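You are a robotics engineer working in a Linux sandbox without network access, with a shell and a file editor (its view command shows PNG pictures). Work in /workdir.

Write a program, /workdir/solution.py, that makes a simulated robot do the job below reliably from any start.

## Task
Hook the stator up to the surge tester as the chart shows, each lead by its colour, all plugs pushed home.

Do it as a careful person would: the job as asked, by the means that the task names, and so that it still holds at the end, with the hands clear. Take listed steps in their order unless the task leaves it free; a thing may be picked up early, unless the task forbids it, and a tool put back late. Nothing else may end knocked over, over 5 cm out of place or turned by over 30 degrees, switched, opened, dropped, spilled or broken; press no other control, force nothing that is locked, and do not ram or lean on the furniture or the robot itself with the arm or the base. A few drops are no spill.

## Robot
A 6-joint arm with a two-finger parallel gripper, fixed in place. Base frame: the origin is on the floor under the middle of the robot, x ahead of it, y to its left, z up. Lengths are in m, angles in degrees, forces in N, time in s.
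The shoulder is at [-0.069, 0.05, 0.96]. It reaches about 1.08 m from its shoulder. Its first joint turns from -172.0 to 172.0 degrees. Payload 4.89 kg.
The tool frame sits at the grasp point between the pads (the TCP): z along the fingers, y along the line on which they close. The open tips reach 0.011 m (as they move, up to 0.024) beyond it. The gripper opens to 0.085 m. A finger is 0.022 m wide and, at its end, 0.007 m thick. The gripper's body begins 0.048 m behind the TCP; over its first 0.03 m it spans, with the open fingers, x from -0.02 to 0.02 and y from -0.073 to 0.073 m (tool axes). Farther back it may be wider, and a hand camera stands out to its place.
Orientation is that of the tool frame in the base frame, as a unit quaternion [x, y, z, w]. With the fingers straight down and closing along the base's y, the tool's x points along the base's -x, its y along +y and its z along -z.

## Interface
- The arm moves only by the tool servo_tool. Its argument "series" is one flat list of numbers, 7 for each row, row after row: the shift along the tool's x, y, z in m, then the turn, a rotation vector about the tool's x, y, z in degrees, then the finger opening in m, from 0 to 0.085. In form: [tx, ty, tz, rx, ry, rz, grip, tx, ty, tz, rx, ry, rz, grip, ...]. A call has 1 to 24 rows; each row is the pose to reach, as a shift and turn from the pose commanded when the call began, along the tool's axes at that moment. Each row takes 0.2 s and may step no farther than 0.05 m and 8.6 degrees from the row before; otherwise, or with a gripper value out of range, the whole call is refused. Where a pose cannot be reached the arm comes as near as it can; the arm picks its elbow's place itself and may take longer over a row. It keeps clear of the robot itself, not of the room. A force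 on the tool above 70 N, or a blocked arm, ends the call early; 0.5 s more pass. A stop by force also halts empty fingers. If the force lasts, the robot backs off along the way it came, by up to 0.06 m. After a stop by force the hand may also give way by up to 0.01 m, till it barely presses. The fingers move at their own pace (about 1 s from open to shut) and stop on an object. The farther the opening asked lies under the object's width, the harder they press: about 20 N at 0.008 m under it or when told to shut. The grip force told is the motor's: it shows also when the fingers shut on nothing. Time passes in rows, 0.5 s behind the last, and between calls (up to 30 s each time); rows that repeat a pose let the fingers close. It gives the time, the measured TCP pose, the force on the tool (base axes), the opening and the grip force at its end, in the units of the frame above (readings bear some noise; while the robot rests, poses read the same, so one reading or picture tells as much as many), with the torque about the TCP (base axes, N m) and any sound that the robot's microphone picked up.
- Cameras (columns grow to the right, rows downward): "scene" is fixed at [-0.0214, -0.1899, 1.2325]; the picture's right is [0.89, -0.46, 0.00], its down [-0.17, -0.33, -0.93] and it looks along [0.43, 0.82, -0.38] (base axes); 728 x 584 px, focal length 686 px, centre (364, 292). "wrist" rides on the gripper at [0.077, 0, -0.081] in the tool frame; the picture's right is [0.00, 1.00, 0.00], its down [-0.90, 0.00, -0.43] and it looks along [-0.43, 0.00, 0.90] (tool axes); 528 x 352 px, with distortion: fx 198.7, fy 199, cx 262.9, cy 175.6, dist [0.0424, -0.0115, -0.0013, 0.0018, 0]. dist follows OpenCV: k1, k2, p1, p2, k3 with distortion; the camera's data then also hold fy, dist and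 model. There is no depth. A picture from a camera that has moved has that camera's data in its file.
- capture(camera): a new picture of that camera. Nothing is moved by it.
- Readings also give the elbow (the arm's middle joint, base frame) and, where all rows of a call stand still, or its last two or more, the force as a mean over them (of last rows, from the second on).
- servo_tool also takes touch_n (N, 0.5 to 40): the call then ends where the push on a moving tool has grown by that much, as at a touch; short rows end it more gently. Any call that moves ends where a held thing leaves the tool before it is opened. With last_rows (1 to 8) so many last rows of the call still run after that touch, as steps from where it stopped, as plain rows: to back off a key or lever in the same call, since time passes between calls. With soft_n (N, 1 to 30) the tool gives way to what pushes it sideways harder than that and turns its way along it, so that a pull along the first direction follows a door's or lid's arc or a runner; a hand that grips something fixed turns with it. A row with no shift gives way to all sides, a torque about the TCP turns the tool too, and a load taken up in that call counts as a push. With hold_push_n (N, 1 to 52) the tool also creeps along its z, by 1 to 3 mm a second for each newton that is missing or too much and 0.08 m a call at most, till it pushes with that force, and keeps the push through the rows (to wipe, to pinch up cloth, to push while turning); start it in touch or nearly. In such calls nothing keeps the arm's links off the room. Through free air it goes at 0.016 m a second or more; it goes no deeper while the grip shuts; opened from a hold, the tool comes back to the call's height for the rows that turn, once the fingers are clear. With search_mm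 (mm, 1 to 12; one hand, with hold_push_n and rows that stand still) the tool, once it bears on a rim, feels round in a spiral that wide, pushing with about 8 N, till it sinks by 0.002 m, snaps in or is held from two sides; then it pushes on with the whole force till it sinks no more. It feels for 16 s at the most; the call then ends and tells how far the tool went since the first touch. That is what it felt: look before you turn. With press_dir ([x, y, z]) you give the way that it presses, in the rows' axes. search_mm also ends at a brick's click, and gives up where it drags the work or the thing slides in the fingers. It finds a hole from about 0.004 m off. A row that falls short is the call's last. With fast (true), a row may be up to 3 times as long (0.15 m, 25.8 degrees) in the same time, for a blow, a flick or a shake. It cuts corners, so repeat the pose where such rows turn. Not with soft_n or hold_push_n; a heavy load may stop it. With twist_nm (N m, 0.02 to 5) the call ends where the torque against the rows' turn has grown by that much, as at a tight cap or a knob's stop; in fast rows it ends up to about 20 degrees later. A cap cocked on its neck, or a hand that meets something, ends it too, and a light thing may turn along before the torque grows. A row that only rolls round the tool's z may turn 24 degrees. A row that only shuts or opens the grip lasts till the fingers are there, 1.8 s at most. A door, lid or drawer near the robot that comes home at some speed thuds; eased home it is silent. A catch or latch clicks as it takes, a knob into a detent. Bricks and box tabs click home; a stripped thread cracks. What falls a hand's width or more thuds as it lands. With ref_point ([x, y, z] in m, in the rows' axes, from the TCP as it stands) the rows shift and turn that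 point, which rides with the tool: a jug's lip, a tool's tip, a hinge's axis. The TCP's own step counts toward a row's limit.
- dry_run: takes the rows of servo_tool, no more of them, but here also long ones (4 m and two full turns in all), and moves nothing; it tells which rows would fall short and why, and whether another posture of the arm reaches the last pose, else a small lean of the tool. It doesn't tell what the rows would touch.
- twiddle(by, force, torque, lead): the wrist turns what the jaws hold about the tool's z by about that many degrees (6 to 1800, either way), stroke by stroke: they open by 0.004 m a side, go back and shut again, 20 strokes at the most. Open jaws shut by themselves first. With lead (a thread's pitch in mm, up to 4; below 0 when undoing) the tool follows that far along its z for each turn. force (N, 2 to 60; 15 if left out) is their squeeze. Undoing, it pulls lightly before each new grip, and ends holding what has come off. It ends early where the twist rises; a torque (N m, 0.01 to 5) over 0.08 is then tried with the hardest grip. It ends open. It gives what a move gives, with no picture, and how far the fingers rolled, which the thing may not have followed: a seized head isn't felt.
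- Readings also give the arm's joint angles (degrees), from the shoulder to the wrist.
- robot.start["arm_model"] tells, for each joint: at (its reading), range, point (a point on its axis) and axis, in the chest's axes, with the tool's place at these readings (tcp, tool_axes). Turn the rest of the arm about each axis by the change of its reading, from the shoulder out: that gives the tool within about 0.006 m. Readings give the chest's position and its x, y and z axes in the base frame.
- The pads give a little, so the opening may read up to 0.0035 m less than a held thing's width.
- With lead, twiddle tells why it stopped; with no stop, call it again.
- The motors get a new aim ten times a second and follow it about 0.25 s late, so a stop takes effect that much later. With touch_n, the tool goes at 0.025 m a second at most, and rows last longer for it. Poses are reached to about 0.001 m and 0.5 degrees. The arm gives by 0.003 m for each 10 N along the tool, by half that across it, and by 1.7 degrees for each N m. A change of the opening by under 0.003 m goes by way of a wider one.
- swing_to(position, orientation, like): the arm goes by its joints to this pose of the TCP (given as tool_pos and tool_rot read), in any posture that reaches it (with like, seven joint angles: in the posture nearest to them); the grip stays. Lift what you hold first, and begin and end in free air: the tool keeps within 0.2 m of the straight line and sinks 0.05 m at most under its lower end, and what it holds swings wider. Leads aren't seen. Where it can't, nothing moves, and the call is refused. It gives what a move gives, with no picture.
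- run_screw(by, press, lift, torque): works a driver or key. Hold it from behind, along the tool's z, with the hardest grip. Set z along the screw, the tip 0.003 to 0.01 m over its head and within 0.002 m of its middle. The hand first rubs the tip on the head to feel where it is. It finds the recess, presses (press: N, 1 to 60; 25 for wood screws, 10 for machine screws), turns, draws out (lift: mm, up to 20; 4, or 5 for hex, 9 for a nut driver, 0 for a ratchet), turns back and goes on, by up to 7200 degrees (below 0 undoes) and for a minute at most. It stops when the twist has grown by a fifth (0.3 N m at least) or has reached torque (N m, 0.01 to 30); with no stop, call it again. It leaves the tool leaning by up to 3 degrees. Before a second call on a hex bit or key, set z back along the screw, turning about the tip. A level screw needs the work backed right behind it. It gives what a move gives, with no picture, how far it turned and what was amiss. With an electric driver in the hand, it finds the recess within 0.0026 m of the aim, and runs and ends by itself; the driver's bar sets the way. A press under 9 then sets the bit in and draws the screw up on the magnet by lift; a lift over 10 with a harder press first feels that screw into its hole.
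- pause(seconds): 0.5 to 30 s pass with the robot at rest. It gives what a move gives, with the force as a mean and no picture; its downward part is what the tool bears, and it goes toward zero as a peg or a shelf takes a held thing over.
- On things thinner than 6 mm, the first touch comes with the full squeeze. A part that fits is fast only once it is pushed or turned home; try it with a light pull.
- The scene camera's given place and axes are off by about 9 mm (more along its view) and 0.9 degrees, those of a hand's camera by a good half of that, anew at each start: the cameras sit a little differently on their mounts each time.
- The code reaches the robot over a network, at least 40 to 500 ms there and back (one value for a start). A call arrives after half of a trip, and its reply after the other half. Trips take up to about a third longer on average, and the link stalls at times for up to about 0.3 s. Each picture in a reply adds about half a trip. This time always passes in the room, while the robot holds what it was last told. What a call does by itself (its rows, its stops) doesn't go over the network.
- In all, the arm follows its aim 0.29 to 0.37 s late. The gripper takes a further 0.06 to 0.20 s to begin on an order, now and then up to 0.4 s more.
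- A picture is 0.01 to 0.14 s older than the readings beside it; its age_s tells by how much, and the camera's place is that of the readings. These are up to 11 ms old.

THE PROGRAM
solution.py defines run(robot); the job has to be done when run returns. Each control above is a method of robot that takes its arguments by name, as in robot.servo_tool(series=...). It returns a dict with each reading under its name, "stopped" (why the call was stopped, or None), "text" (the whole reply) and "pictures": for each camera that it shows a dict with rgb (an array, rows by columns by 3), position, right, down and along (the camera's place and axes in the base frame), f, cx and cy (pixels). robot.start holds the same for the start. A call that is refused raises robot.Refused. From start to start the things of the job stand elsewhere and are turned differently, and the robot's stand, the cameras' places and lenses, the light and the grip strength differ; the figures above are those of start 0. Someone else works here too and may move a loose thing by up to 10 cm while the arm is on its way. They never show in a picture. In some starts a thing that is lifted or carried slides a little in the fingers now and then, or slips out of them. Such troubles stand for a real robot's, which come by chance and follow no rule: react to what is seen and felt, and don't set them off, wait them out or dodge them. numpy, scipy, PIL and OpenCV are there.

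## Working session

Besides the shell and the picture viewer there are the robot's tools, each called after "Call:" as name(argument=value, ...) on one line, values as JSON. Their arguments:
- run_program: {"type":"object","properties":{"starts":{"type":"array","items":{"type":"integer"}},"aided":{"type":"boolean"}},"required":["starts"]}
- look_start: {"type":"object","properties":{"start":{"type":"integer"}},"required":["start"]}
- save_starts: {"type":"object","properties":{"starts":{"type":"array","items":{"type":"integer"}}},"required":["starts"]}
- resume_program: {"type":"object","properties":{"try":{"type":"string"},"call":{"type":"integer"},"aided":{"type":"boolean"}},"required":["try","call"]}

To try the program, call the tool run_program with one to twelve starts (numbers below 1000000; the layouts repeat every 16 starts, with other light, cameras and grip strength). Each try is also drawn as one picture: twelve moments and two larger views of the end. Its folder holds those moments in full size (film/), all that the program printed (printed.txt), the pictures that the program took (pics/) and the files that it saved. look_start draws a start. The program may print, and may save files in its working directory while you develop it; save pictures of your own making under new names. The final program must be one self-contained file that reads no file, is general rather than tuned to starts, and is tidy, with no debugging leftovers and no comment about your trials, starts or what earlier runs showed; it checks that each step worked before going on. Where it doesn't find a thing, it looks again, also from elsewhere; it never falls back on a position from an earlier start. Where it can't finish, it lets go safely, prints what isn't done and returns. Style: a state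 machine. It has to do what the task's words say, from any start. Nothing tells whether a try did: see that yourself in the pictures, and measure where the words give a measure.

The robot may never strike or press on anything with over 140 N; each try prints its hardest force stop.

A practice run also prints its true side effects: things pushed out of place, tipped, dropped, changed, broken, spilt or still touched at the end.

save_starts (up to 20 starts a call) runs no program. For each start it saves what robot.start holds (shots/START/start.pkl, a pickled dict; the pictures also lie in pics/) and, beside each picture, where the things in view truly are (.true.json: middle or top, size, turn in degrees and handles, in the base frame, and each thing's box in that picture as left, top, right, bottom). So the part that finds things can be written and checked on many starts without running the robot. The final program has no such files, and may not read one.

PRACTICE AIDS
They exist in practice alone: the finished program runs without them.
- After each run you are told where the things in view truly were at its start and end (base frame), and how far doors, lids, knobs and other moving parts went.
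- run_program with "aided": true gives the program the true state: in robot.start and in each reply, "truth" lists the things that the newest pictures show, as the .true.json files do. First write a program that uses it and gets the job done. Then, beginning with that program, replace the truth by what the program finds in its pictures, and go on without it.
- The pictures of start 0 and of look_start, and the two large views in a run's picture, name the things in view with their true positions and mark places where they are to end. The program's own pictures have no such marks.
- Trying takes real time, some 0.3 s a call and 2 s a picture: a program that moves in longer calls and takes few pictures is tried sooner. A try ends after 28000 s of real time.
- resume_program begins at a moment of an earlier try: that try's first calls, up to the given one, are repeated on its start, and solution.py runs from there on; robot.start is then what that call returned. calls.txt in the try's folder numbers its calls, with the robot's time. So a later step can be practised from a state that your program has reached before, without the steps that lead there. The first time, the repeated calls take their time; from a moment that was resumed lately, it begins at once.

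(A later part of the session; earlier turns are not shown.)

```bash
cd /workdir && cat src/p1_base.py src/p2_panel.py
```

```text
"""Hook the stator up to the surge tester: five leads, ten plugs."""
from collections import Counter
from itertools import product

import cv2
import numpy as np
from scipy import ndimage
from scipy.optimize import least_squares
from scipy.spatial import KDTree
from scipy.spatial.transform import Rotation

# Lengths are in metres, angles in radians, forces in newtons.
BENCH_Z = 0.74
SOCKET_HEIGHT, SOCKET_PITCH, RING_RADIUS, HOLE_RADIUS = 0.04, 0.04, 0.008, 0.0022
PANEL_WIDTH = 0.22
BODY_HALF, BODY_RADIUS, PIN_LENGTH, BOOT_LENGTH = 0.0134, 0.0065, 0.013, 0.0102
CABLE_RADIUS, LEAD_LENGTH = 0.0024, 0.47
COLOURS = ("red", "yellow", "green", "blue", "black")
HUES = {"red": (-3, 20), "yellow": (42, 22), "green": (115, 40), "blue": (215, 30)}
CAMERA_MOUNT, CAMERA_SIGHT = np.array([0.0768, 0.0, -0.0814]), np.array([-0.3, 0.0, 0.954])
UP = np.array([0.0, 0.0, 1.0])
rad = np.radians


def heading(yaw):
    return np.array([np.cos(yaw), np.sin(yaw), 0.0])


def left_of(yaw):
    return np.array([-np.sin(yaw), np.cos(yaw), 0.0])


def wrap(angle):
    return (angle + np.pi) % (2 * np.pi) - np.pi


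def at_height(point, z):
    return np.array([point[0], point[1], z])


def turn(rotvec):
    return Rotation.from_rotvec(rotvec).as_matrix()


def turn_between(start, end):
    """The rotation vector, in the axes of `start`, that takes it to `end`."""
    return Rotation.from_matrix(start.T @ end).as_rotvec()


def hand_axes(yaw, tilt, roll=0.0):
    """Fingers down, tips ahead by `tilt` along `yaw`, camera behind; `roll` leans the hand to the right."""
    ahead = heading(yaw)
    z = np.sin(tilt) * ahead - np.cos(tilt) * UP
    x = -np.cos(tilt) * ahead - np.sin(tilt) * UP
    return turn(ahead * roll) @ np.column_stack([x, np.cross(z, x), z])


def disc(radius):
    return cv2.getStructuringElement(cv2.MORPH_ELLIPSE, (2 * radius + 1, 2 * radius + 1))


# ---------------------------------------------------------------- the hand's shape

def tip_reach(opening):
    """How far the finger tips lie beyond the TCP."""
    return np.sqrt(0.0575 ** 2 - (opening / 2 - 0.0057) ** 2) - 0.033


def hand_parts(opening):
    """Convex parts of the fingers and the palm: (outline in the tool's y and z, half width in x)."""
    pad, tip = opening / 2, tip_reach(opening)
    swing = rad(32.7) - np.arcsin((pad - 0.0057) / 0.0575)
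    knuckle_y, knuckle_z = 0.0306 + 0.0318 * np.cos(swing), -0.0835 + 0.0318 * np.sin(swing)
    side = [
        ([(pad, tip), (pad + 0.008, tip), (pad + 0.008, tip - 0.038), (pad, tip - 0.038)], 0.011),
        ([(pad + 0.006, tip - 0.005), (pad + 0.013, tip - 0.008), (pad + 0.015, tip - 0.04),
          (pad + 0.003, tip - 0.04)], 0.009),
        ([(pad + 0.002, tip - 0.039), (pad + 0.014, tip - 0.038), (pad + 0.032, tip - 0.048),
          (pad + 0.028, tip - 0.058), (pad + 0.002, tip - 0.05)], 0.0145),
        ([(pad + 0.031, tip - 0.047), (knuckle_y + 0.007, knuckle_z), (knuckle_y, knuckle_z - 0.007),
          (pad + 0.019, tip - 0.052)], 0.0145),
        ([(pad + 0.001, tip - 0.043), (pad + 0.013, tip - 0.039), (0.021, -0.08), (0.007, -0.074)], 0.0195),
        ([(knuckle_y, knuckle_z + 0.005), (knuckle_y, knuckle_z - 0.007), (0.03, -0.091), (0.03, -0.075)], 0.014),
    ]
    parts = [(np.array(outline) * (sign, 1), half) for outline, half in side for sign in (1, -1)]
    palm = np.array([(-0.02, -0.047), (0.02, -0.047), (0.038, -0.064), (0.038, -0.1), (-0.038, -0.1), (-0.038, -0.064)])
    return parts + [(palm, 0.017)]


def prism_points(outline, half, spacing=0.008):
    """Points along the edges of an outline drawn out to either side in x."""
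    rim = np.vstack([np.linspace(a, b, int(np.linalg.norm(b - a) / spacing) + 1, endpoint=False)
                     for a, b in zip(outline, np.roll(outline, -1, 0))])
    return np.vstack([np.column_stack([np.full(len(rim), x), rim]) for x in (-half, 0.0, half)])


def hand_points(opening):
    """Points on the whole hand with its camera and its side box, in the tool frame."""
    points = [prism_points(*part) for part in hand_parts(opening)]
    around = np.linspace(0, 2 * np.pi, 16, endpoint=False)
    for z in np.arange(-0.092, -0.24, -0.02):
        points.append(np.column_stack([0.04 * np.cos(around), 0.04 * np.sin(around), np.full(16, z)]))
    cube = np.array([(x, y, z) for x in (-1, 0, 1) for y in (-1, 0, 1) for z in (-1, 0, 1)])
    points.append(cube * (0.012, 0.02, 0.021) + (-0.046, 0, -0.099))
    points.append(cube * (0.02, 0.018, 0.02) + (0.084, 0, -0.095))
    return np.vstack(points)


# ---------------------------------------------------------------- pictures

class View:
    """A picture and its camera. `mount` corrects the camera's told place: a shift and a turn in its own axes."""

    def __init__(self, picture, mount=None, tool=None, opening=None):
        self.rgb = np.asarray(picture["rgb"], np.float32)
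        u, _, vt = np.linalg.svd(np.column_stack([picture["right"], picture["down"], picture["along"]]))
        self.told_axes, self.told_place = u @ vt, np.array(picture["position"], float)
        self.focal = np.array([picture["f"], picture.get("fy", picture["f"])], float)
        self.centre = np.array([picture["cx"], picture["cy"]], float)
        self.dist = np.array(picture.get("dist", np.zeros(5)), float)
        self.size = np.array(self.rgb.shape[1::-1])
        self.tool, self.opening = tool, opening
        self.set_mount(np.zeros(6) if mount is None else mount)

    def set_mount(self, mount):
        self.place = self.told_place + self.told_axes @ mount[:3]
        self.axes = self.told_axes @ turn(mount[3:])

    def project(self, points):
        """Pixels of points; what lies behind or far beside the camera lands outside the picture."""
        local = (points - self.place) @ self.axes
        depth = np.maximum(local[..., 2], 1e-4)
        x, y = local[..., 0] / depth, local[..., 1] / depth
        k1, k2, p1, p2 = self.dist[:4]
        r2 = np.minimum(x * x + y * y, 3.2)
        scale = 1 + k1 * r2 + k2 * r2 * r2
        x, y = np.clip(x, -6, 6), np.clip(y, -6, 6)
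        bent = np.stack([x * scale + 2 * p1 * x * y + p2 * (r2 + 2 * x * x),
                         y * scale + 2 * p2 * x * y + p1 * (r2 + 2 * y * y)], -1)
        return bent * self.focal + self.centre

    def rays(self, pixels):
        plain = (np.asarray(pixels, float).reshape(-1, 1, 2) - self.centre) / self.focal
        plain = cv2.undistortPoints(plain, np.eye(3), self.dist).reshape(-1, 2)
        return np.column_stack([plain, np.ones(len(plain))]) @ self.axes.T

    def on_level(self, pixels, z):
        """Where the rays through these pixels meet the height z."""
        rays = self.rays(pixels)
        return self.place + rays * ((z - self.place[2]) / np.minimum(rays[:, 2:], -1e-3))

    def sample(self, image, points, outside=0.0):
        """An image of this view's size, read at a grid of points in space."""
        pixels = self.project(points).astype(np.float32)
        return cv2.remap(image, pixels[..., 0], pixels[..., 1], cv2.INTER_LINEAR,
                         borderMode=cv2.BORDER_CONSTANT, borderValue=outside)

    def hand_mask(self, margin=3):
        """The pixels that the hand may cover."""
        mask = np.zeros(self.rgb.shape[:2], np.uint8)
        if self.tool is not None:
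            axes, tcp = self.tool
            for part in hand_parts(self.opening):
                pixels = self.project(prism_points(*part) @ axes.T + tcp)
                cv2.fillConvexPoly(mask, cv2.convexHull(np.round(pixels * 16).astype(np.int32)), 1, shift=4)
        return cv2.dilate(mask, disc(margin)) > 0


def tint(rgb, ground):
    """Hue (degrees) and strength of a colour's departure from the ground's colour, whatever the brightness."""
    ratio = (rgb + 6) / (ground + 6)
    red, green, blue = np.moveaxis(ratio / ratio.sum(-1, keepdims=True), -1, 0)
    x, y = red - (green + blue) / 2, (green - blue) * 0.866
    return np.degrees(np.arctan2(y, x)), np.hypot(x, y)


def hue_masks(rgb, ground, least):
    """Per lead colour, the pixels that have its hue at least so strongly."""
    hue, strength = tint(rgb, ground)
    return {colour: (strength > least) & (np.abs((hue - middle + 180) % 360 - 180) < spread)
            for colour, (middle, spread) in HUES.items()}


def find_work_area(views):
    """Middle of the coloured leads on the bench and the yaw that faces across them, or None."""
    strands = []
    for view in views:
        ground = cv2.medianBlur(view.rgb.astype(np.uint8), 31).astype(np.float32)
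        bluish = ground[..., 2] > 0.97 * ground[..., 1]
        for colour, mask in hue_masks(view.rgb, ground, 0.07).items():
            mask = (mask & bluish & (view.rgb.max(2) > 35)).astype(np.uint8)
            count, labels = cv2.connectedComponents(cv2.dilate(mask, disc(4)))
            for label in range(1, count):
                rows, columns = np.nonzero((labels == label) & (mask > 0))
                if len(rows) < 40:
                    continue
                points = view.on_level(np.column_stack([columns, rows]), BENCH_Z)[:, :2]
                along = np.linalg.svd(points - points.mean(0), full_matrices=False)[2][0]
                offsets = (points - points.mean(0)) @ along
                middle, length = points.mean(0) + along * (offsets.max() + offsets.min()) / 2, np.ptp(offsets)
                if 0.15 < length < 1.4 * LEAD_LENGTH and 0.25 < np.linalg.norm(middle) < 1.05:
                    strands.append((colour, middle, np.arctan2(along[1], along[0]), length))
    groups = [[s for s in strands if np.linalg.norm(s[1] - middle) < 0.25 and abs(np.sin(s[2] - angle)) < 0.45]
              for _, middle, angle, _ in strands]
    groups = [group for group in groups if len({s[0] for s in group}) >= 3]
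    if not groups:
        return None
    group = max(groups, key=lambda g: sum(s[3] ** 2 for s in g))
    weights = np.array([s[3] ** 3 for s in group])
    middle = at_height(np.average([s[1] for s in group], 0, weights), BENCH_Z)
    yaw = np.angle(np.sum(weights * np.exp(2j * np.array([s[2] for s in group])))) / 2 + np.pi / 2
    return middle, wrap(yaw if heading(yaw) @ middle > 0 else yaw + np.pi)


# ---------------------------------------------------------------- the two socket panels

PATCH_STEP = 0.0005
LABEL_RISE, LABEL_SIZE = 0.0205, (18, 39)


def ring_pattern(shades, step, blur):
    """A socket's look from the front; `shades` are those of the face, the ring and the hole."""
    fine = np.arange(-64, 65) * 0.00025
    radius = np.hypot(*np.meshgrid(fine, fine))
    pattern = np.select([radius < HOLE_RADIUS, radius < RING_RADIUS], shades[:0:-1], shades[0]).astype(np.float32)
    pattern = cv2.GaussianBlur(pattern, (0, 0), blur / 0.00025)
    half, stride = int(0.0112 / step), round(step / 0.00025)
    picks = 64 + stride * np.arange(-half, half + 1)
    return pattern[np.ix_(picks, picks)]


def peak_offset(before, at, after):
    return 0.5 * (before - after) / min(before - 2 * at + after, -1e-9)


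class Panel:
    """The front of a box with a row of five sockets. `pose`: the middle socket, the yaw into it, the row's slope."""

    def __init__(self, name, shades, most_pull, depth, height, tower=None):
        self.name, self.shades, self.most_pull = name, shades, most_pull
        self.blocks = [(0.0, depth, PANEL_WIDTH / 2, height)] + ([tower] if tower else [])
        self.pose, self.labels = None, None

    @property
    def yaw(self):
        return self.pose[3]

    def point(self, right, rise=0.0, pose=None):
        """Points on the face, to the right of the middle socket and above it."""
        pose = self.pose if pose is None else pose
        right, rise = np.asarray(right, float)[..., None], np.asarray(rise, float)[..., None]
        return pose[:3] - right * left_of(pose[3]) + (rise + right * pose[4]) * UP

    def socket(self, index):
        return self.point((index - 2) * SOCKET_PITCH)

    def local(self, points):
        """How far points lie behind the face and to the left of its middle."""
        return (points - self.pose[:3]) @ heading(self.yaw), (points - self.pose[:3]) @ left_of(self.yaw)

    def is_raised(self):
        """Whether the box stands on something."""
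        return self.pose[2] > BENCH_Z + SOCKET_HEIGHT + 0.001

    def distance(self, points):
        """How far points are from the box and from what stands on it."""
        ahead, aside = self.local(points)
        height = points[..., 2] - self.pose[2] + SOCKET_HEIGHT
        distances = []
        for front, back, half_width, top in self.blocks:
            beyond = np.stack([np.maximum(front - ahead, ahead - back), np.abs(aside) - half_width, height - top])
            distances.append(np.linalg.norm(np.maximum(beyond, 0), axis=0) + np.minimum(beyond.max(0), 0))
        return np.min(distances, 0)

    def outlines(self):
        """Points on the edges of the box and of what stands on it."""
        ahead = heading(self.yaw)
        return [np.array([self.point(right, height - SOCKET_HEIGHT) + depth * ahead
                          for right in np.linspace(-half_width, half_width, 5)
                          for depth in np.linspace(front, back, 5) for height in np.linspace(0, top, 3)])
                for front, back, half_width, top in self.blocks]

    def marks(self, step, blur):
        """What can be told apart on the face, as (right, rise, pattern): the rings and, once seen, the labels."""
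        rights = (np.arange(5) - 2) * SOCKET_PITCH
        ring = ring_pattern(self.shades, step, blur)
        marks = [(right, 0.0, ring) for right in rights]
        stride = round(step / PATCH_STEP)
        for right, label in zip(rights, self.labels or ()):
            smooth = cv2.GaussianBlur(label, (0, 0), max(0.5 * stride, 0.7 * blur / PATCH_STEP))
            rows, columns = (size // 2 % stride for size in label.shape)
            marks.append((right, LABEL_RISE, smooth[rows::stride, columns::stride]))
        return marks

    def patch(self, view, image, right, rise, half_size, outside=0.0):
        """A piece of the face as seen from the front, row 0 at the top."""
        rows, columns = np.mgrid[-half_size[0]:half_size[0] + 1, -half_size[1]:half_size[1] + 1] * PATCH_STEP
        return view.sample(image, self.point(right + columns, rise - rows), outside)

    def sight(self, view, window):
        """The marks that show in this view within `window` of their places, as (view, right, rise, pixel)."""
        to_face = self.pose[:3] - view.place
        if to_face @ heading(self.yaw) < 0.35 * np.linalg.norm(to_face):
            return []
        grey = view.rgb.mean(2)
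        hidden = view.hand_mask(2).astype(np.float32)
        margin, sightings = int(window / PATCH_STEP), []
        for right, rise, pattern in self.marks(PATCH_STEP, 0.75 * np.linalg.norm(to_face) / view.focal[0]):
            half_size = np.array(pattern.shape) // 2 + margin
            scores = cv2.matchTemplate(self.patch(view, grey, right, rise, half_size), pattern, cv2.TM_CCOEFF_NORMED)
            _, best, _, (column, row) = cv2.minMaxLoc(scores)
            if best < 0.84 or min(row, column) == 0 or max(row, column) == 2 * margin:
                continue
            seen_right = right + (column - margin + peak_offset(*scores[row, column - 1:column + 2])) * PATCH_STEP
            seen_rise = rise - (row - margin + peak_offset(*scores[row - 1:row + 2, column])) * PATCH_STEP
            if self.patch(view, hidden, seen_right, seen_rise, np.array(pattern.shape) // 2 - 4, 1.0).mean() < 0.02:
                sightings.append((view, right, rise, view.project(self.point(seen_right, seen_rise))))
        return sightings

    def misses(self, sightings, pose):
        """Pixels between where the marks were seen and where this pose puts them."""
        return np.array([view.project(self.point(right, rise, pose)) - pixel
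                         for view, right, rise, pixel in sightings]).ravel()

    def search(self, view, around, yaw):
        """Look for the panel all over the bench near `around`; sets the pose and tells whether it was found."""
        step = 0.0015
        ahead, right = np.meshgrid(np.arange(-0.2, 0.25, step), np.arange(-0.5, 0.5, step), indexing="ij")
        level = at_height(around, BENCH_Z + SOCKET_HEIGHT)
        grid = level + ahead[..., None] * heading(yaw) - right[..., None] * left_of(yaw)
        grey = view.rgb.mean(2)
        marks = self.marks(step, 0.0013)
        maps = {}
        for _, rise, pattern in marks:
            if id(pattern) not in maps:
                maps[id(pattern)] = ndimage.maximum_filter(match_upright(view, grey, grid, rise, pattern, step), 3)
        turns = rad(np.arange(-50, 50.1, 1.0))[:, None]
        best = (0.0, None)
        for anchor, _, pattern in marks:
            rows, columns = strongest_peaks(maps[id(pattern)], 30)
            score = 0.0
            for offset, _, other in marks:
                places = np.broadcast_arrays(rows + (offset - anchor) * np.sin(turns) / step,
                                             columns + (offset - anchor) * np.cos(turns) / step)
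                score = score + np.maximum(ndimage.map_coordinates(maps[id(other)], places, order=1) - 0.45, 0)
            which, peak = np.unravel_index(np.argmax(score), score.shape)
            if score[which, peak] > best[0]:
                facing = yaw + turns[which, 0]
                middle = grid[rows[peak], columns[peak]] + anchor * left_of(facing)
                best = (score[which, peak], np.r_[middle, facing, 0.0])
        if best[0] < 1.0:
            return False
        before, self.pose = self.pose, best[1]
        sightings = self.sight(view, 0.008)
        if len(sightings) < 5 or not self.fit(sightings, (0.02, 0.02, 0.002, 0.2, 0.005)):
            self.pose = before
            return False
        return True

    def fit(self, sightings, spread):
        """Move the pose, by about `spread` at most, to agree with the sightings; tells whether they then do."""
        result = least_squares(lambda change: np.r_[self.misses(sightings, self.pose + change * spread) / 0.25, change],
                               np.zeros(5), loss="soft_l1")
        pose = self.pose + result.x * spread
        if np.median(np.abs(self.misses(sightings, pose))) > 0.5:
            return False
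        self.pose = pose
        return True

    def is_in_place(self, view):
        """Whether the view shows the panel where it was, or so near that the pose could be put right."""
        sightings = self.sight(view, 0.009)
        if not any(rise for _, _, rise, _ in sightings):
            return False
        miss = np.median(np.linalg.norm(self.misses(sightings, self.pose).reshape(-1, 2), axis=1))
        return miss < 0.8 or ((len(sightings) >= 2 or miss < 2) and self.fit(sightings, (0.003, 0.003, 0.002, 0.02, 0.005)))

    def learn_labels(self, sightings):
        """Keep each label's look, from the view that shows it largest."""
        def size(view, right):
            to_label = self.point(right, LABEL_RISE) - view.place
            hidden = self.patch(view, view.hand_mask().astype(np.float32), right, LABEL_RISE, LABEL_SIZE, 1.0).max()
            return (1.01 - hidden) * (to_label @ heading(self.yaw)) / np.linalg.norm(to_label) ** 3

        self.labels = []
        for right in (np.arange(5) - 2) * SOCKET_PITCH:
            view = max({seen[0] for seen in sightings if seen[1] == right}, key=lambda view: size(view, right))
            self.labels.append(self.patch(view, view.rgb.mean(2), right, LABEL_RISE, LABEL_SIZE))


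def match_upright(view, grey, grid, rise, pattern, step):
    """Correlation of the picture with a pattern that stands upright `rise` above each point of a level grid."""
    centred = (pattern - pattern.mean()).astype(np.float32)
    flat = np.ones((1, pattern.shape[1]), np.float32)
    total = squares = product = 0.0
    for row, weights in enumerate(centred):
        layer = view.sample(grey, grid + (rise + (len(pattern) // 2 - row) * step) * UP)
        total = total + cv2.filter2D(layer, -1, flat)
        squares = squares + cv2.filter2D(layer * layer, -1, flat)
        product = product + cv2.filter2D(layer, -1, weights[None])
    variation = np.maximum(squares - total ** 2 / pattern.size, 0) + 9.0 * pattern.size
    return product / np.sqrt(variation * np.sum(centred ** 2))


def strongest_peaks(scores, count):
    labels, found = ndimage.label(scores == ndimage.maximum_filter(scores, 9))
    rows, columns = np.round(ndimage.center_of_mass(labels > 0, labels, range(1, found + 1))).astype(int).T
    order = np.argsort(-scores[rows, columns])[:count]
    return rows[order], columns[order]


def calibrate(panels, sightings, mount):
    """Fit the hand camera's mount and the panels' poses to all sightings; returns the mount and the typical miss."""
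    views = {sighting[0] for seen in sightings for sighting in seen}
    mount_spread = np.repeat([0.005, 0.01], 3)

    def misses(values):
        for view in views:
            view.set_mount(values[:6])
        return np.concatenate([panel.misses(seen, pose)
                               for panel, seen, pose in zip(panels, sightings, values[6:].reshape(-1, 5))])

    def residuals(values):
        poses = values[6:].reshape(-1, 5)
        return np.r_[misses(values) / 0.25, values[:6] / mount_spread,
                     (poses[:, 2] - BENCH_Z - SOCKET_HEIGHT) / 0.001, poses[:, 4] / 0.005]

    start = np.concatenate([mount] + [panel.pose for panel in panels])
    values = least_squares(residuals, start, x_scale=0.001, loss="soft_l1").x
    for panel, pose in zip(panels, values[6:].reshape(-1, 5)):
        panel.pose = pose
    return values[:6], np.median(np.abs(misses(values)))
```

```bash
cd /workdir && cat src/p3_leads.py src/p4_arm.py
```

```text
# ---------------------------------------------------------------- leads and plugs in pictures

FULL_TINT = {"red": 0.4, "yellow": 0.28, "green": 0.16, "blue": 0.2}
REST_Z = BENCH_Z + BODY_RADIUS
MAP_STEP = 0.001


def cylinder_points(back, front, back_radius, front_radius):
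    """The two rims of a piece of a plug whose axis is x."""
    around = np.linspace(0, 2 * np.pi, 16, endpoint=False)
    return np.vstack([np.column_stack([np.full(16, x), radius * np.cos(around), radius * np.sin(around)])
                      for x, radius in ((back, back_radius), (front, front_radius))])


PLUG_BODY = cylinder_points(-BODY_HALF, BODY_HALF, 0.0062, 0.0062)
PLUG_BOOT = cylinder_points(-BODY_HALF - BOOT_LENGTH, -BODY_HALF, 0.003, 0.0043)
PLUG_PIN = cylinder_points(BODY_HALF, BODY_HALF + PIN_LENGTH, 0.0022, 0.0022)
PLUG_TAIL = cylinder_points(-0.04, -BODY_HALF - BOOT_LENGTH, 0.004, 0.003)


class Plug:
    """The middle of a plug's body, and the yaw and the upward pitch of its pin."""

    def __init__(self, colour, place, yaw, pitch=0.0):
        self.colour, self.place, self.yaw, self.pitch = colour, np.array(place, float), yaw, pitch
        self.axis = np.cos(pitch) * heading(yaw) + np.sin(pitch) * UP
        self.cable = None

    def carry(self, points):
        side = left_of(self.yaw)
        return points @ np.array([self.axis, side, np.cross(self.axis, side)]) + self.place

    def along(self, distance):
        return self.place + distance * self.axis


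def inside_outline(pixels, corners):
    """How many pixels deep each pixel lies in the convex hull of some corners."""
    hull = corners[cv2.convexHull(corners.astype(np.float32), returnPoints=False)[:, 0]]
    edges = np.roll(hull, -1, 0) - hull
    normals = np.column_stack([-edges[:, 1], edges[:, 0]]) / np.maximum(np.hypot(*edges.T), 1e-9)[:, None]
    return (pixels @ normals.T - np.sum(hull * normals, 1)).min(1)


class LeadView:
    """A view with, for each colour, the share of each pixel that a lead of that colour covers."""

    def __init__(self, view, panels, hand_margin=2):
        self.view = view
        self.boxes = np.zeros(view.rgb.shape[:2], np.uint8)
        for panel in panels:
            for corners in panel.outlines():
                pixels = view.project(corners[(corners - view.place) @ view.axes[:, 2] > 0.01])
                if len(pixels):
                    cv2.fillConvexPoly(self.boxes, cv2.convexHull(np.round(pixels).astype(np.int32)), 1)
        self.boxes = cv2.dilate(self.boxes, disc(1)) > 0
        self.hand = view.hand_mask(hand_margin)
        self.open = ~(self.boxes | self.hand)
        rgb = cv2.GaussianBlur(view.rgb, (0, 0), 0.6)
        ground = self._bench_colour(rgb)
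        hue, strength = tint(rgb, ground)
        self.bare = cv2.medianBlur((strength < 0.035).astype(np.uint8), 3).astype(np.float32)
        bright_enough = np.clip((rgb.max(2) - 12) / 12, 0, 1)
        self.cover = {}
        for colour, (middle, spread) in HUES.items():
            off = np.abs((hue - middle + 180) % 360 - 180)
            share = np.clip((strength - 0.02) / (FULL_TINT[colour] - 0.02), 0, 1)
            self.cover[colour] = (share * np.clip((spread + 5 - off) / 10, 0, 1) * bright_enough).astype(np.float32)
        coloured = cv2.dilate((np.max(list(self.cover.values()), 0) > 0.45).astype(np.uint8), disc(1)) > 0
        blue = rgb[..., 2]
        undecided = np.indices(blue.shape).sum(0) % 2 * 255
        reach = int(0.026 * view.focal[0] / max(view.place[2] - BENCH_Z, 0.1))
        local = cv2.medianBlur(np.where(self.open & ~coloured, blue, undecided).astype(np.uint8), 2 * reach + 1)
        warmth = np.clip(strength * np.cos(rad(hue - 15)), -0.1, 0.06)
        darkness = 1 - blue / np.maximum(local, 1) + 3 * warmth
        self.cover["black"] = (np.clip((darkness - 0.1) / 0.5, 0, 1) * ~coloured).astype(np.float32)

    def _bench_colour(self, rgb):
        """The commonest colour among the open pixels that look steeply down."""
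        rows, columns = np.nonzero(self.open[::4, ::4])
        rays = self.view.rays(np.column_stack([columns, rows]) * 4)
        steep = np.argsort(rays[:, 2] / np.linalg.norm(rays, axis=1))[:len(rays) * 2 // 3]
        colours = rgb[rows[steep] * 4, columns[steep] * 4]
        bluish = colours[:, 2] > 0.93 * colours[:, 1]
        strength = tint(colours, np.median(colours[bluish] if bluish.any() else colours, 0))[1]
        return np.median(colours[strength <= np.median(strength)], 0)

    def others(self, colour):
        return np.max([cover for name, cover in self.cover.items() if name != colour], 0)


class BenchMap:
    """The leads on the bench around a place, seen from above; each spot from the view that sees it most steeply."""

    def __init__(self, lead_views, middle, half_size):
        count = int(half_size / MAP_STEP)
        self.views = lead_views
        self.corner = at_height(middle, BENCH_Z + 0.005) - (count * MAP_STEP, count * MAP_STEP, 0)
        cells = np.indices((2 * count + 1,) * 2).transpose(1, 2, 0) * MAP_STEP
        grid = self.corner + np.dstack([cells, np.zeros(cells.shape[:2])])
        steepest = np.full(grid.shape[:2], 0.45)
        self.bare = np.zeros(grid.shape[:2], np.float32)
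        self.cover = {colour: np.zeros(grid.shape[:2], np.float32) for colour in COLOURS}
        for seen in lead_views:
            pixels = seen.view.project(grid).astype(np.float32)
            to_camera = seen.view.place - grid
            steepness = to_camera[..., 2] / np.linalg.norm(to_camera, axis=2)
            better = (cv2.remap(seen.open.astype(np.float32), pixels, None, cv2.INTER_LINEAR) > 0.99) & (
                steepness > steepest)
            steepest[better] = steepness[better]
            for layer, image in [(self.bare, seen.bare)] + [(self.cover[name], seen.cover[name]) for name in COLOURS]:
                layer[better] = cv2.remap(image, pixels, None, cv2.INTER_LINEAR)[better]
        self.grid, self.unseen = grid, (steepest == 0.45).astype(np.float32)

    def cut_off(self, beyond):
        """Forget the cells that are not on the bench."""
        self.unseen[beyond] = 1.0
        for layer in (self.bare, *self.cover.values()):
            layer[beyond] = 0.0

    def clutter(self, plugs):
        """Points under the things on the bench that are too bulky to be leads."""
        other = ((self.bare < 0.5) & (self.unseen < 0.5)).astype(np.uint8)
        for plug in plugs:
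            cells = np.round((np.vstack([plug.along(BODY_HALF), plug.cable]) - self.corner)[:, 1::-1] / MAP_STEP)
            cv2.polylines(other, [cells.astype(np.int32)], False, 0, 18)
        return self.grid[::4, ::4][cv2.morphologyEx(other, cv2.MORPH_OPEN, disc(11))[::4, ::4] > 0]

    def read(self, layer, points):
        cells = np.moveaxis((points[..., :2] - self.corner[:2]) / MAP_STEP, -1, 0)
        return ndimage.map_coordinates(layer, cells.reshape(2, -1), order=1).reshape(cells.shape[1:])

    def others(self, colour):
        return np.max([cover for name, cover in self.cover.items() if name != colour], 0)

    def front_edge(self, front, yaw):
        """The bench's front edge, as its inward direction and how far along that it lies; None if it does not show."""
        aside, best = np.arange(-0.4, 0.4, 0.004)[:, None], (0.3, None)
        outs = np.arange(0.1, 0.4, 0.001)
        for inward in yaw + rad(np.arange(-25, 25.1, 0.5)):
            lines = front - outs[:, None, None] * heading(inward) + aside * left_of(inward)
            seen = 1 - self.read(self.unseen, lines)
            bare = np.sum(self.read(self.bare, lines) * seen, 1) / np.maximum(seen.sum(1), 1)
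            drop = (bare[:-4] - bare[4:]) * (seen.mean(1)[4:] > 0.3)
            if drop.max() > best[0]:
                best = drop.max(), (heading(inward), front @ heading(inward) - outs[np.argmax(drop) + 2])
        return best[1]

    def plugs(self, colour):
        """The plugs of this colour that lie in view, each with its cable, the most convincing first."""
        plugs = []
        for score, guess in self._candidates(colour)[:8]:
            if len(self.cable(guess, 0.06)) < 8:
                continue
            for seen in sorted(self.views, key=lambda seen: np.linalg.norm(seen.view.place - guess.place))[:2]:
                plug, agreement = fit_lying_plug([seen], guess)
                if score + agreement > 1.8 and np.linalg.norm(plug.place - guess.place) < 0.012:
                    plug.cable = self.cable(plug, LEAD_LENGTH - 0.02)
                    plugs.append((score + agreement + 0.002 * len(plug.cable), plug))
                    break
        return [plug for _, plug in sorted(plugs, key=lambda entry: -entry[0])]

    def _candidates(self, colour):
        """Where a body-sized patch of this colour ends a thin line, as (score, plug), the best first."""
        cover = self.cover[colour]
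        filled = np.maximum(cover, 0.6 * self.others(colour))
        thick, wide = (cv2.filter2D(cover, -1, disc(radius) / disc(radius).sum()) for radius in (5, 14))
        contrast = thick - 0.3 * wide
        peaks = np.argwhere((contrast == cv2.dilate(contrast, disc(9))) & (thick > 0.55) & (wide < 0.85))
        peaks = peaks[np.argsort(-contrast[tuple(peaks.T)])[:60]]
        yaws = rad(np.arange(0, 360, 7.5))
        axes = np.array([[heading(yaw), left_of(yaw)] for yaw in yaws])
        shifts = np.array([(along, aside) for along in np.arange(-12, 13, 2) for aside in (-2, 0, 2)]) * 0.001
        zones = [(filled, 1.0, range(-12, 13, 3), (-4, 0, 4)), (cover, -1.0, range(-14, 15, 4), (-12, 12)),
                 (cover, -0.5, (20, 24, 30, 36), (-5, 0, 5)), (filled, 0.5, (-18, -22, -26, -30, -34), (0,)),
                 (cover, -0.3, (-22, -26), (-7, 7))]
        found = []
        for peak in peaks:
            places = self.corner + np.r_[peak * MAP_STEP, 0] + shifts @ axes
            score = 0.0
            for layer, weight, alongs, asides in zones:
                zone = np.array([(along, aside) for along in alongs for aside in asides]) * 0.001 @ axes
                score = score + weight * self.read(layer, places[:, :, None] + zone[:, None]).mean(2)
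            turned, shifted = np.unravel_index(np.argmax(score), score.shape)
            found.append((score[turned, shifted], Plug(colour, at_height(places[turned, shifted], REST_Z), yaws[turned])))
        plugs = []
        for score, plug in sorted(found, key=lambda entry: -entry[0]):
            if score > 0.8 and all(np.linalg.norm(plug.place - other.place) > 0.02 for _, other in plugs):
                plugs.append((score, plug))
        return plugs

    def cable(self, plug, length):
        """Points 5 mm apart along a plug's cable, from its boot on, as far as it can be followed."""
        cover = self.cover[plug.colour]
        worth = np.maximum(cover, 0.3 * self.others(plug.colour)) - 0.3
        bends = rad(np.array([0, -6, 6, -14, 14, -24, 24]))
        paths = plug.along(-BODY_HALF - BOOT_LENGTH)[None, None]
        yaws, scores = np.array([plug.yaw + np.pi]), np.zeros(1)
        best, best_score = paths[0], 0.0
        for _ in range(int(length / 0.005)):
            yaws = (yaws[:, None] + bends).ravel()
            parents = np.repeat(np.arange(len(paths)), len(bends))
            ends = paths[parents, -1] + 0.005 * np.column_stack([np.cos(yaws), np.sin(yaws), 0 * yaws])
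            scores = scores[parents] + self.read(worth, ends) - 0.8 * np.tile(bends, len(paths)) ** 2
            keep = np.argsort(-scores)[:40]
            paths = np.concatenate([paths[parents[keep]], ends[keep, None]], 1)
            yaws, scores = yaws[keep], scores[keep]
            if scores[0] > best_score:
                best, best_score = paths[0], scores[0]
            elif scores[0] < best_score - 1.5:
                break
        return best


class Outline:
    """The edge of a plug as one view shows it."""

    def __init__(self, seen, plug):
        self.seen, self.view = seen, seen.view
        if plug.colour == "black":
            grey = cv2.GaussianBlur(self.view.rgb.mean(2), (0, 0), 0.6)
            column, row = np.clip(self.view.project(plug.place), 0, self.view.size - 1).astype(int)
            self.image = -grey / (0.6 * np.percentile(grey[max(row - 30, 0):row + 30, max(column - 20, 0):column + 20], 85))
        else:
            self.image = seen.cover[plug.colour]

    def _read(self, image, pixels, outside=0.0):
        return ndimage.map_coordinates(image, np.moveaxis(pixels, -1, 0)[::-1], float, 1, cval=outside)

    def rim(self, plug):
        """Points of the plug, in its own frame, that make its outline here, and the outward direction at each."""
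        pieces = (PLUG_BODY, PLUG_BOOT, PLUG_PIN, PLUG_TAIL)
        corners = [self.view.project(plug.carry(piece)) for piece in pieces]
        points, normals = [], []
        for index in (0, 1):
            order = cv2.convexHull(corners[index].astype(np.float32), returnPoints=False)[:, 0]
            for start, end in zip(order, np.roll(order, -1)):
                edge = corners[index][end] - corners[index][start]
                count = int(np.hypot(*edge) / 1.5) + 1
                shares = (np.arange(count)[:, None] + 0.5) / count
                points.append(pieces[index][start] * (1 - shares) + pieces[index][end] * shares)
                normals.append(np.tile((edge[1], -edge[0], index), (count, 1)))
        points, normals = np.vstack(points), np.vstack(normals)
        owners, normals = normals[:, 2], normals[:, :2] / np.maximum(np.hypot(*normals.T[:2]), 1e-9)[:, None]
        pixels = self.view.project(plug.carry(points))
        shown = self._read(self.seen.hand, pixels + 1.5 * normals, 1.0) < 0.3
        for index, hull in enumerate(corners):
            shown &= (owners == index) | (inside_outline(pixels, hull) < (-0.5 if index < 2 else 0.3))
        return points[shown], normals[shown]

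    def slopes(self, plug, points, normals, offsets):
        """How steeply the plug's colour falls off outward, at some offsets from each outline point."""
        pixels = self.view.project(plug.carry(points))[:, None] + normals[:, None] * offsets[:, None]
        step = 0.75 * normals[:, None]
        return self._read(self.image, pixels - step) - self._read(self.image, pixels + step)

    def edges(self, plug, reach):
        """The outline points whose edge is found within `reach` pixels: points, normals, edge pixels and weights."""
        points, normals = self.rim(plug)
        offsets = np.arange(-reach, reach + 0.01, 0.25)
        slopes = self.slopes(plug, points, normals, offsets)
        best = np.argmax(slopes * (1 - 0.4 * (offsets / reach) ** 2), 1)[:, None]
        peak = np.take_along_axis(slopes, best, 1)
        near = np.maximum(slopes - 0.6 * peak, 0) * (np.abs(offsets - offsets[best]) <= 1.5) + 1e-9
        pixels = self.view.project(plug.carry(points)) + normals * (near @ offsets / near.sum(1))[:, None]
        return points, normals, pixels, np.clip((peak[:, 0] - 0.04) / 0.12, 0, 1)

    def agreement(self, plug):
        """The share of the outline that has an edge on it."""
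        points, normals = self.rim(plug)
        if len(points) < 8:
            return 0.0
        slopes = self.slopes(plug, points, normals, np.arange(-3.5, 3.6, 0.5))
        on_it = slopes[:, 5:10].max(1)
        return float(np.mean((on_it > 0.07) & (on_it > 0.75 * slopes.max(1))))


def fit_plug(lead_views, make, spread, starts=()):
    """Fit a plug's outline. `make` builds the plug from some changes, which may be about as large as `spread`.

    Returns the plug and its agreement with the worst view. `starts` are other changes worth beginning with.
    """
    outlines = [Outline(seen, make(0 * spread)) for seen in lead_views]
    rims = [outline.rim(make(0 * spread)) for outline in outlines]

    def promise(change):
        slopes = [outline.slopes(make(change), *rim, np.array([-0.5, 0.5])) for outline, rim in zip(outlines, rims)]
        return np.sum(np.clip(np.vstack(slopes), 0, 0.25)) * (1 - 0.01 * np.linalg.norm(change / spread))

    change = max([0 * spread, *starts], key=promise) / spread
    for reach in (3.5, 2.5, 2.0):
        found = [outline.edges(make(change * spread), reach) for outline in outlines]

        def residuals(values):
            plug = make(values * spread)
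            misses = [weights * np.sum((outline.view.project(plug.carry(points)) - pixels) * normals, 1) / 0.7
                      for outline, (points, normals, pixels, weights) in zip(outlines, found)]
            return np.concatenate(misses + [values])

        change = least_squares(residuals, change, loss="soft_l1", max_nfev=12).x
    plug = make(change * spread)
    return plug, min(outline.agreement(plug) for outline in outlines)


def fit_lying_plug(lead_views, guess):
    """The pose of a plug on the bench, and how well it agrees with the views. One view cannot tell its height."""
    def make(change):
        place = at_height(guess.carry(change[:3]), REST_Z + change[2])
        return Plug(guess.colour, place, guess.yaw + change[3], change[4])

    spread = np.array([0.01, 0.01, 0.001, 0.3, 0.03] if len(lead_views) > 1 else [0.01, 0.01, 1e-5, 0.3, 1e-4])
    return fit_plug(lead_views, make, spread, [np.array([along, 0, 0, 0, 0]) for along in np.arange(-4, 5) * 0.0015])


def fit_seated_plug(seen, home):
    """How far a plug stands out from its home, and how well that agrees with the view."""
    def make(change):
        return Plug(home.colour, home.carry(change), home.yaw)

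    starts = [np.array([-out, 0, 0]) for out in np.arange(0, PIN_LENGTH, 0.001)]
    plug, agreement = fit_plug([seen], make, np.array([0.01, 0.001, 1e-5]), starts)
    return (home.place - plug.place) @ home.axis, agreement


class Hold:
    """Where a held plug sits in the hand."""

    def __init__(self, plug, pose):
        self.colour, self.place, self.axis = plug.colour, (plug.place - pose.place) @ pose.axes, plug.axis @ pose.axes

    def plug(self, pose):
        axis = pose.axes @ self.axis
        return Plug(self.colour, pose.carry(self.place), np.arctan2(axis[1], axis[0]), np.arcsin(axis[2]))

    def pose_for(self, place, yaw, roll=0.0, tilt=None):
        """The hand's pose that has the plug at this place and yaw: level, unless the hand's tilt is given."""
        tilt = np.arctan2(self.axis[2], -self.axis[0]) if tilt is None else tilt
        pose = Pose(place, yaw - np.arcsin(self.axis[1]), tilt, roll)
        return pose.shifted(-pose.axes @ self.place)

    def refit(self, seen):
        """The hold as this view shows it, and how well it agrees."""
        pose = Pose.from_axes(seen.view.tool[1], seen.view.tool[0])
        old = self.plug(pose)

        def make(change):
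            return Plug(self.colour, old.carry(change[:3]), old.yaw + change[3], old.pitch + change[4])

        starts = [np.array([0, 0, rise, 0, pitch]) for rise in np.arange(-9, 6) * 0.001 for pitch in rad(np.arange(-24, 25, 3))]
        plug, agreement = fit_plug([seen], make, np.array([0.0015, 0.001, 0.0015, 0.02, 0.1]), starts)
        return Hold(plug, pose), agreement


# ---------------------------------------------------------------- the arm

class Pose:
    """A place of the TCP and the hand's yaw, tilt and roll there (see hand_axes)."""

    def __init__(self, place, yaw, tilt=0.0, roll=0.0):
        self.place, self.yaw, self.tilt, self.roll = np.array(place, float), yaw, tilt, roll
        self.axes = hand_axes(yaw, tilt, roll)

    @classmethod
    def from_axes(cls, place, axes):
        yaw, roll, pitch = Rotation.from_matrix(axes * (-1, 1, -1)).as_euler("ZXY")
        return cls(place, yaw, -pitch, roll)

    @classmethod
    def with_camera_at(cls, camera, yaw, tilt=0.0, roll=0.0):
        return cls(camera - hand_axes(yaw, tilt, roll) @ CAMERA_MOUNT, yaw, tilt, roll)

    def shifted(self, shift):
        return Pose(self.place + shift, self.yaw, self.tilt, self.roll)

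    def raised_to(self, z):
        return self.shifted(max(z - self.place[2], 0.0) * UP)

    def carry(self, points):
        """Points of the tool frame in the base frame."""
        return points @ self.axes.T + self.place


class Arm:
    """Moves, readings and pictures. Places are counted as the hand camera's data count them."""

    def __init__(self, robot):
        self.robot, self.model = robot, robot.start["arm_model"]
        self.chest = np.array(robot.start["chest position"])
        self.mount, self.offset = np.zeros(6), np.zeros(3)
        self.sounds = []
        self._read(robot.start)
        self.offset = robot.start["pictures"]["wrist"]["position"] - self.pose.carry(CAMERA_MOUNT)
        self._read(robot.start)
        self.grip = min(self.opening, 0.085)

    def _read(self, reply):
        self.pose = Pose.from_axes(reply["tool_pos"] + self.offset, Rotation.from_quat(reply["tool_rot"]).as_matrix())
        self.opening = reply["grip_width"]
        self.force = np.array(reply.get("mean force", reply["force"]))
        self.joints = rad(reply["joint angles"])
        if reply.get("heard"):
            self.sounds.append(str(reply["heard"]))

    def heard(self, sound):
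        return any(sound in noise for noise in self.sounds)

    def _servo(self, rows, **options):
        """Run rows of (shift, turn) in the tool's axes; tells whether they all ran."""
        series = [float(value) for shift, rotvec in rows for value in (*shift, *np.degrees(rotvec), self.grip)]
        self.reply = self.robot.servo_tool(series=series, **options)
        self._read(self.reply)
        return not self.reply["stopped"]

    def follow(self, goals, stride=0.04, **options):
        """Go straight from goal to goal; tells whether the last one was reached."""
        steps = []
        for start, goal in zip([self.pose] + goals, goals):
            steps += self.steps(start, goal, stride)
        base = self.pose
        for first in range(0, len(steps), 22):
            part = steps[first:first + 22]
            rows = [(base.axes.T @ (pose.place - base.place), turn_between(base.axes, pose.axes)) for pose in part]
            base = part[-1]
            if not self._servo(rows, **options) or np.linalg.norm(self.pose.place - base.place) > 0.012:
                return False
        return True

    def swing(self, goal):
        """Go to a pose in free air by the joints, where the straight way is barred."""
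        joints = self.joints_at(goal)
        like = {} if joints is None else {"like": np.degrees(joints).tolist()}
        try:
            self.reply = self.robot.swing_to(position=(goal.place - self.offset).tolist(),
                                             orientation=Rotation.from_matrix(goal.axes).as_quat().tolist(), **like)
        except self.robot.Refused:
            return False
        self._read(self.reply)
        return not self.reply["stopped"]

    def settle(self, goal, **options):
        """Go to a goal and take out what the arm falls short by."""
        for _ in range(3):
            if not self.follow([goal], 0.02, **options):
                return False
            if np.linalg.norm(self.pose.place - goal.place) < 0.0006:
                break
        return True

    def nudge(self, shift, stride=0.01, rest=0, **options):
        """Shift the commanded pose, whatever the tool bears on, then stand still for `rest` rows."""
        local = self.pose.axes.T @ shift
        count = min(int(np.linalg.norm(shift) / stride) + 1, 24 - rest)
        parts = list(np.arange(1, count + 1) / count) + [1.0] * rest
        return self._servo([(local * part, np.zeros(3)) for part in parts], **options)

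        self.grip = opening
        self.nudge(np.zeros(3), rest=2)

    def look(self):
        picture = self.robot.capture(camera="wrist")["pictures"]["wrist"]
        view = View(picture, self.mount, opening=self.opening)
        view.tool = self.pose.axes, view.told_place - self.pose.axes @ CAMERA_MOUNT
        return view

    def _forward(self, joints):
        """The tool's axes and place at these joint angles, and how each joint moves it."""
        rotation, shift, lines = np.eye(3), self.chest.copy(), []
        for angle, point, axis in zip(joints - rad(self.model["at"]), self.model["point"], self.model["axis"]):
            lines.append((rotation @ point + shift, rotation @ axis))
            step = turn(np.multiply(axis, angle))
            rotation, shift = rotation @ step, shift + rotation @ (point - step @ point)
        place = rotation @ self.model["tcp"] + shift
        points, axes = np.array(lines).transpose(1, 0, 2)
        jacobian = np.hstack([np.cross(axes, place - points), 0.3 * axes]).T
        return rotation @ np.array(self.model["tool_axes"]).T, place, jacobian

    def joints_at(self, pose):
        """The joint angles for a pose in the working posture, or None if it is out of reach or near a joint's end."""
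        bearing = np.arctan2(pose.place[1], pose.place[0]) - 0.2
        joints = np.r_[bearing, rad([25, 0, 90, 115, 90]), bearing - pose.yaw]
        low, high = rad(self.model["range"]).T + rad([[4, 4, 0, 14, 4, 4, 4], [-4, -4, 0, -4, -4, -4, -4]])
        for _ in range(25):
            axes, place, jacobian = self._forward(joints)
            error = np.r_[pose.place - place, 0.3 * axes @ turn_between(axes, pose.axes)]
            if np.linalg.norm(error) < 0.0005:
                joints[6] = wrap(joints[6])
                return joints if low[6] <= joints[6] <= high[6] else None
            change = jacobian.T @ np.linalg.solve(jacobian @ jacobian.T + 1e-4 * np.eye(6), error)
            joints += change * min(1, 0.5 / np.abs(change).max())
            joints[:6] = np.clip(joints[:6], low[:6], high[:6])
        return None

    def reaches(self, pose):
        return self.joints_at(pose) is not None

    def steps(self, start, goal, stride):
        """Poses on the straight way from start to goal, turning the way round that the last joint allows."""
        yaw_change = wrap(goal.yaw - start.yaw)
        if abs(yaw_change) > rad(8) or np.linalg.norm(goal.place - start.place) > 0.1:
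            first = self.joints if start is self.pose else self.joints_at(start)
            last = self.joints_at(goal)
            if first is not None and last is not None:
                about = (last[0] - last[6]) - (first[0] - first[6])
                yaw_change = about + wrap(yaw_change - about)
        angles = np.array([yaw_change, goal.tilt - start.tilt, goal.roll - start.roll])
        shift = goal.place - start.place
        count = int(max(np.linalg.norm(shift) / stride, np.abs(angles).sum() / rad(8))) + 1
        return [Pose(start.place + shift * part, *((start.yaw, start.tilt, start.roll) + angles * part))
                for part in np.arange(1, count + 1) / count]
```

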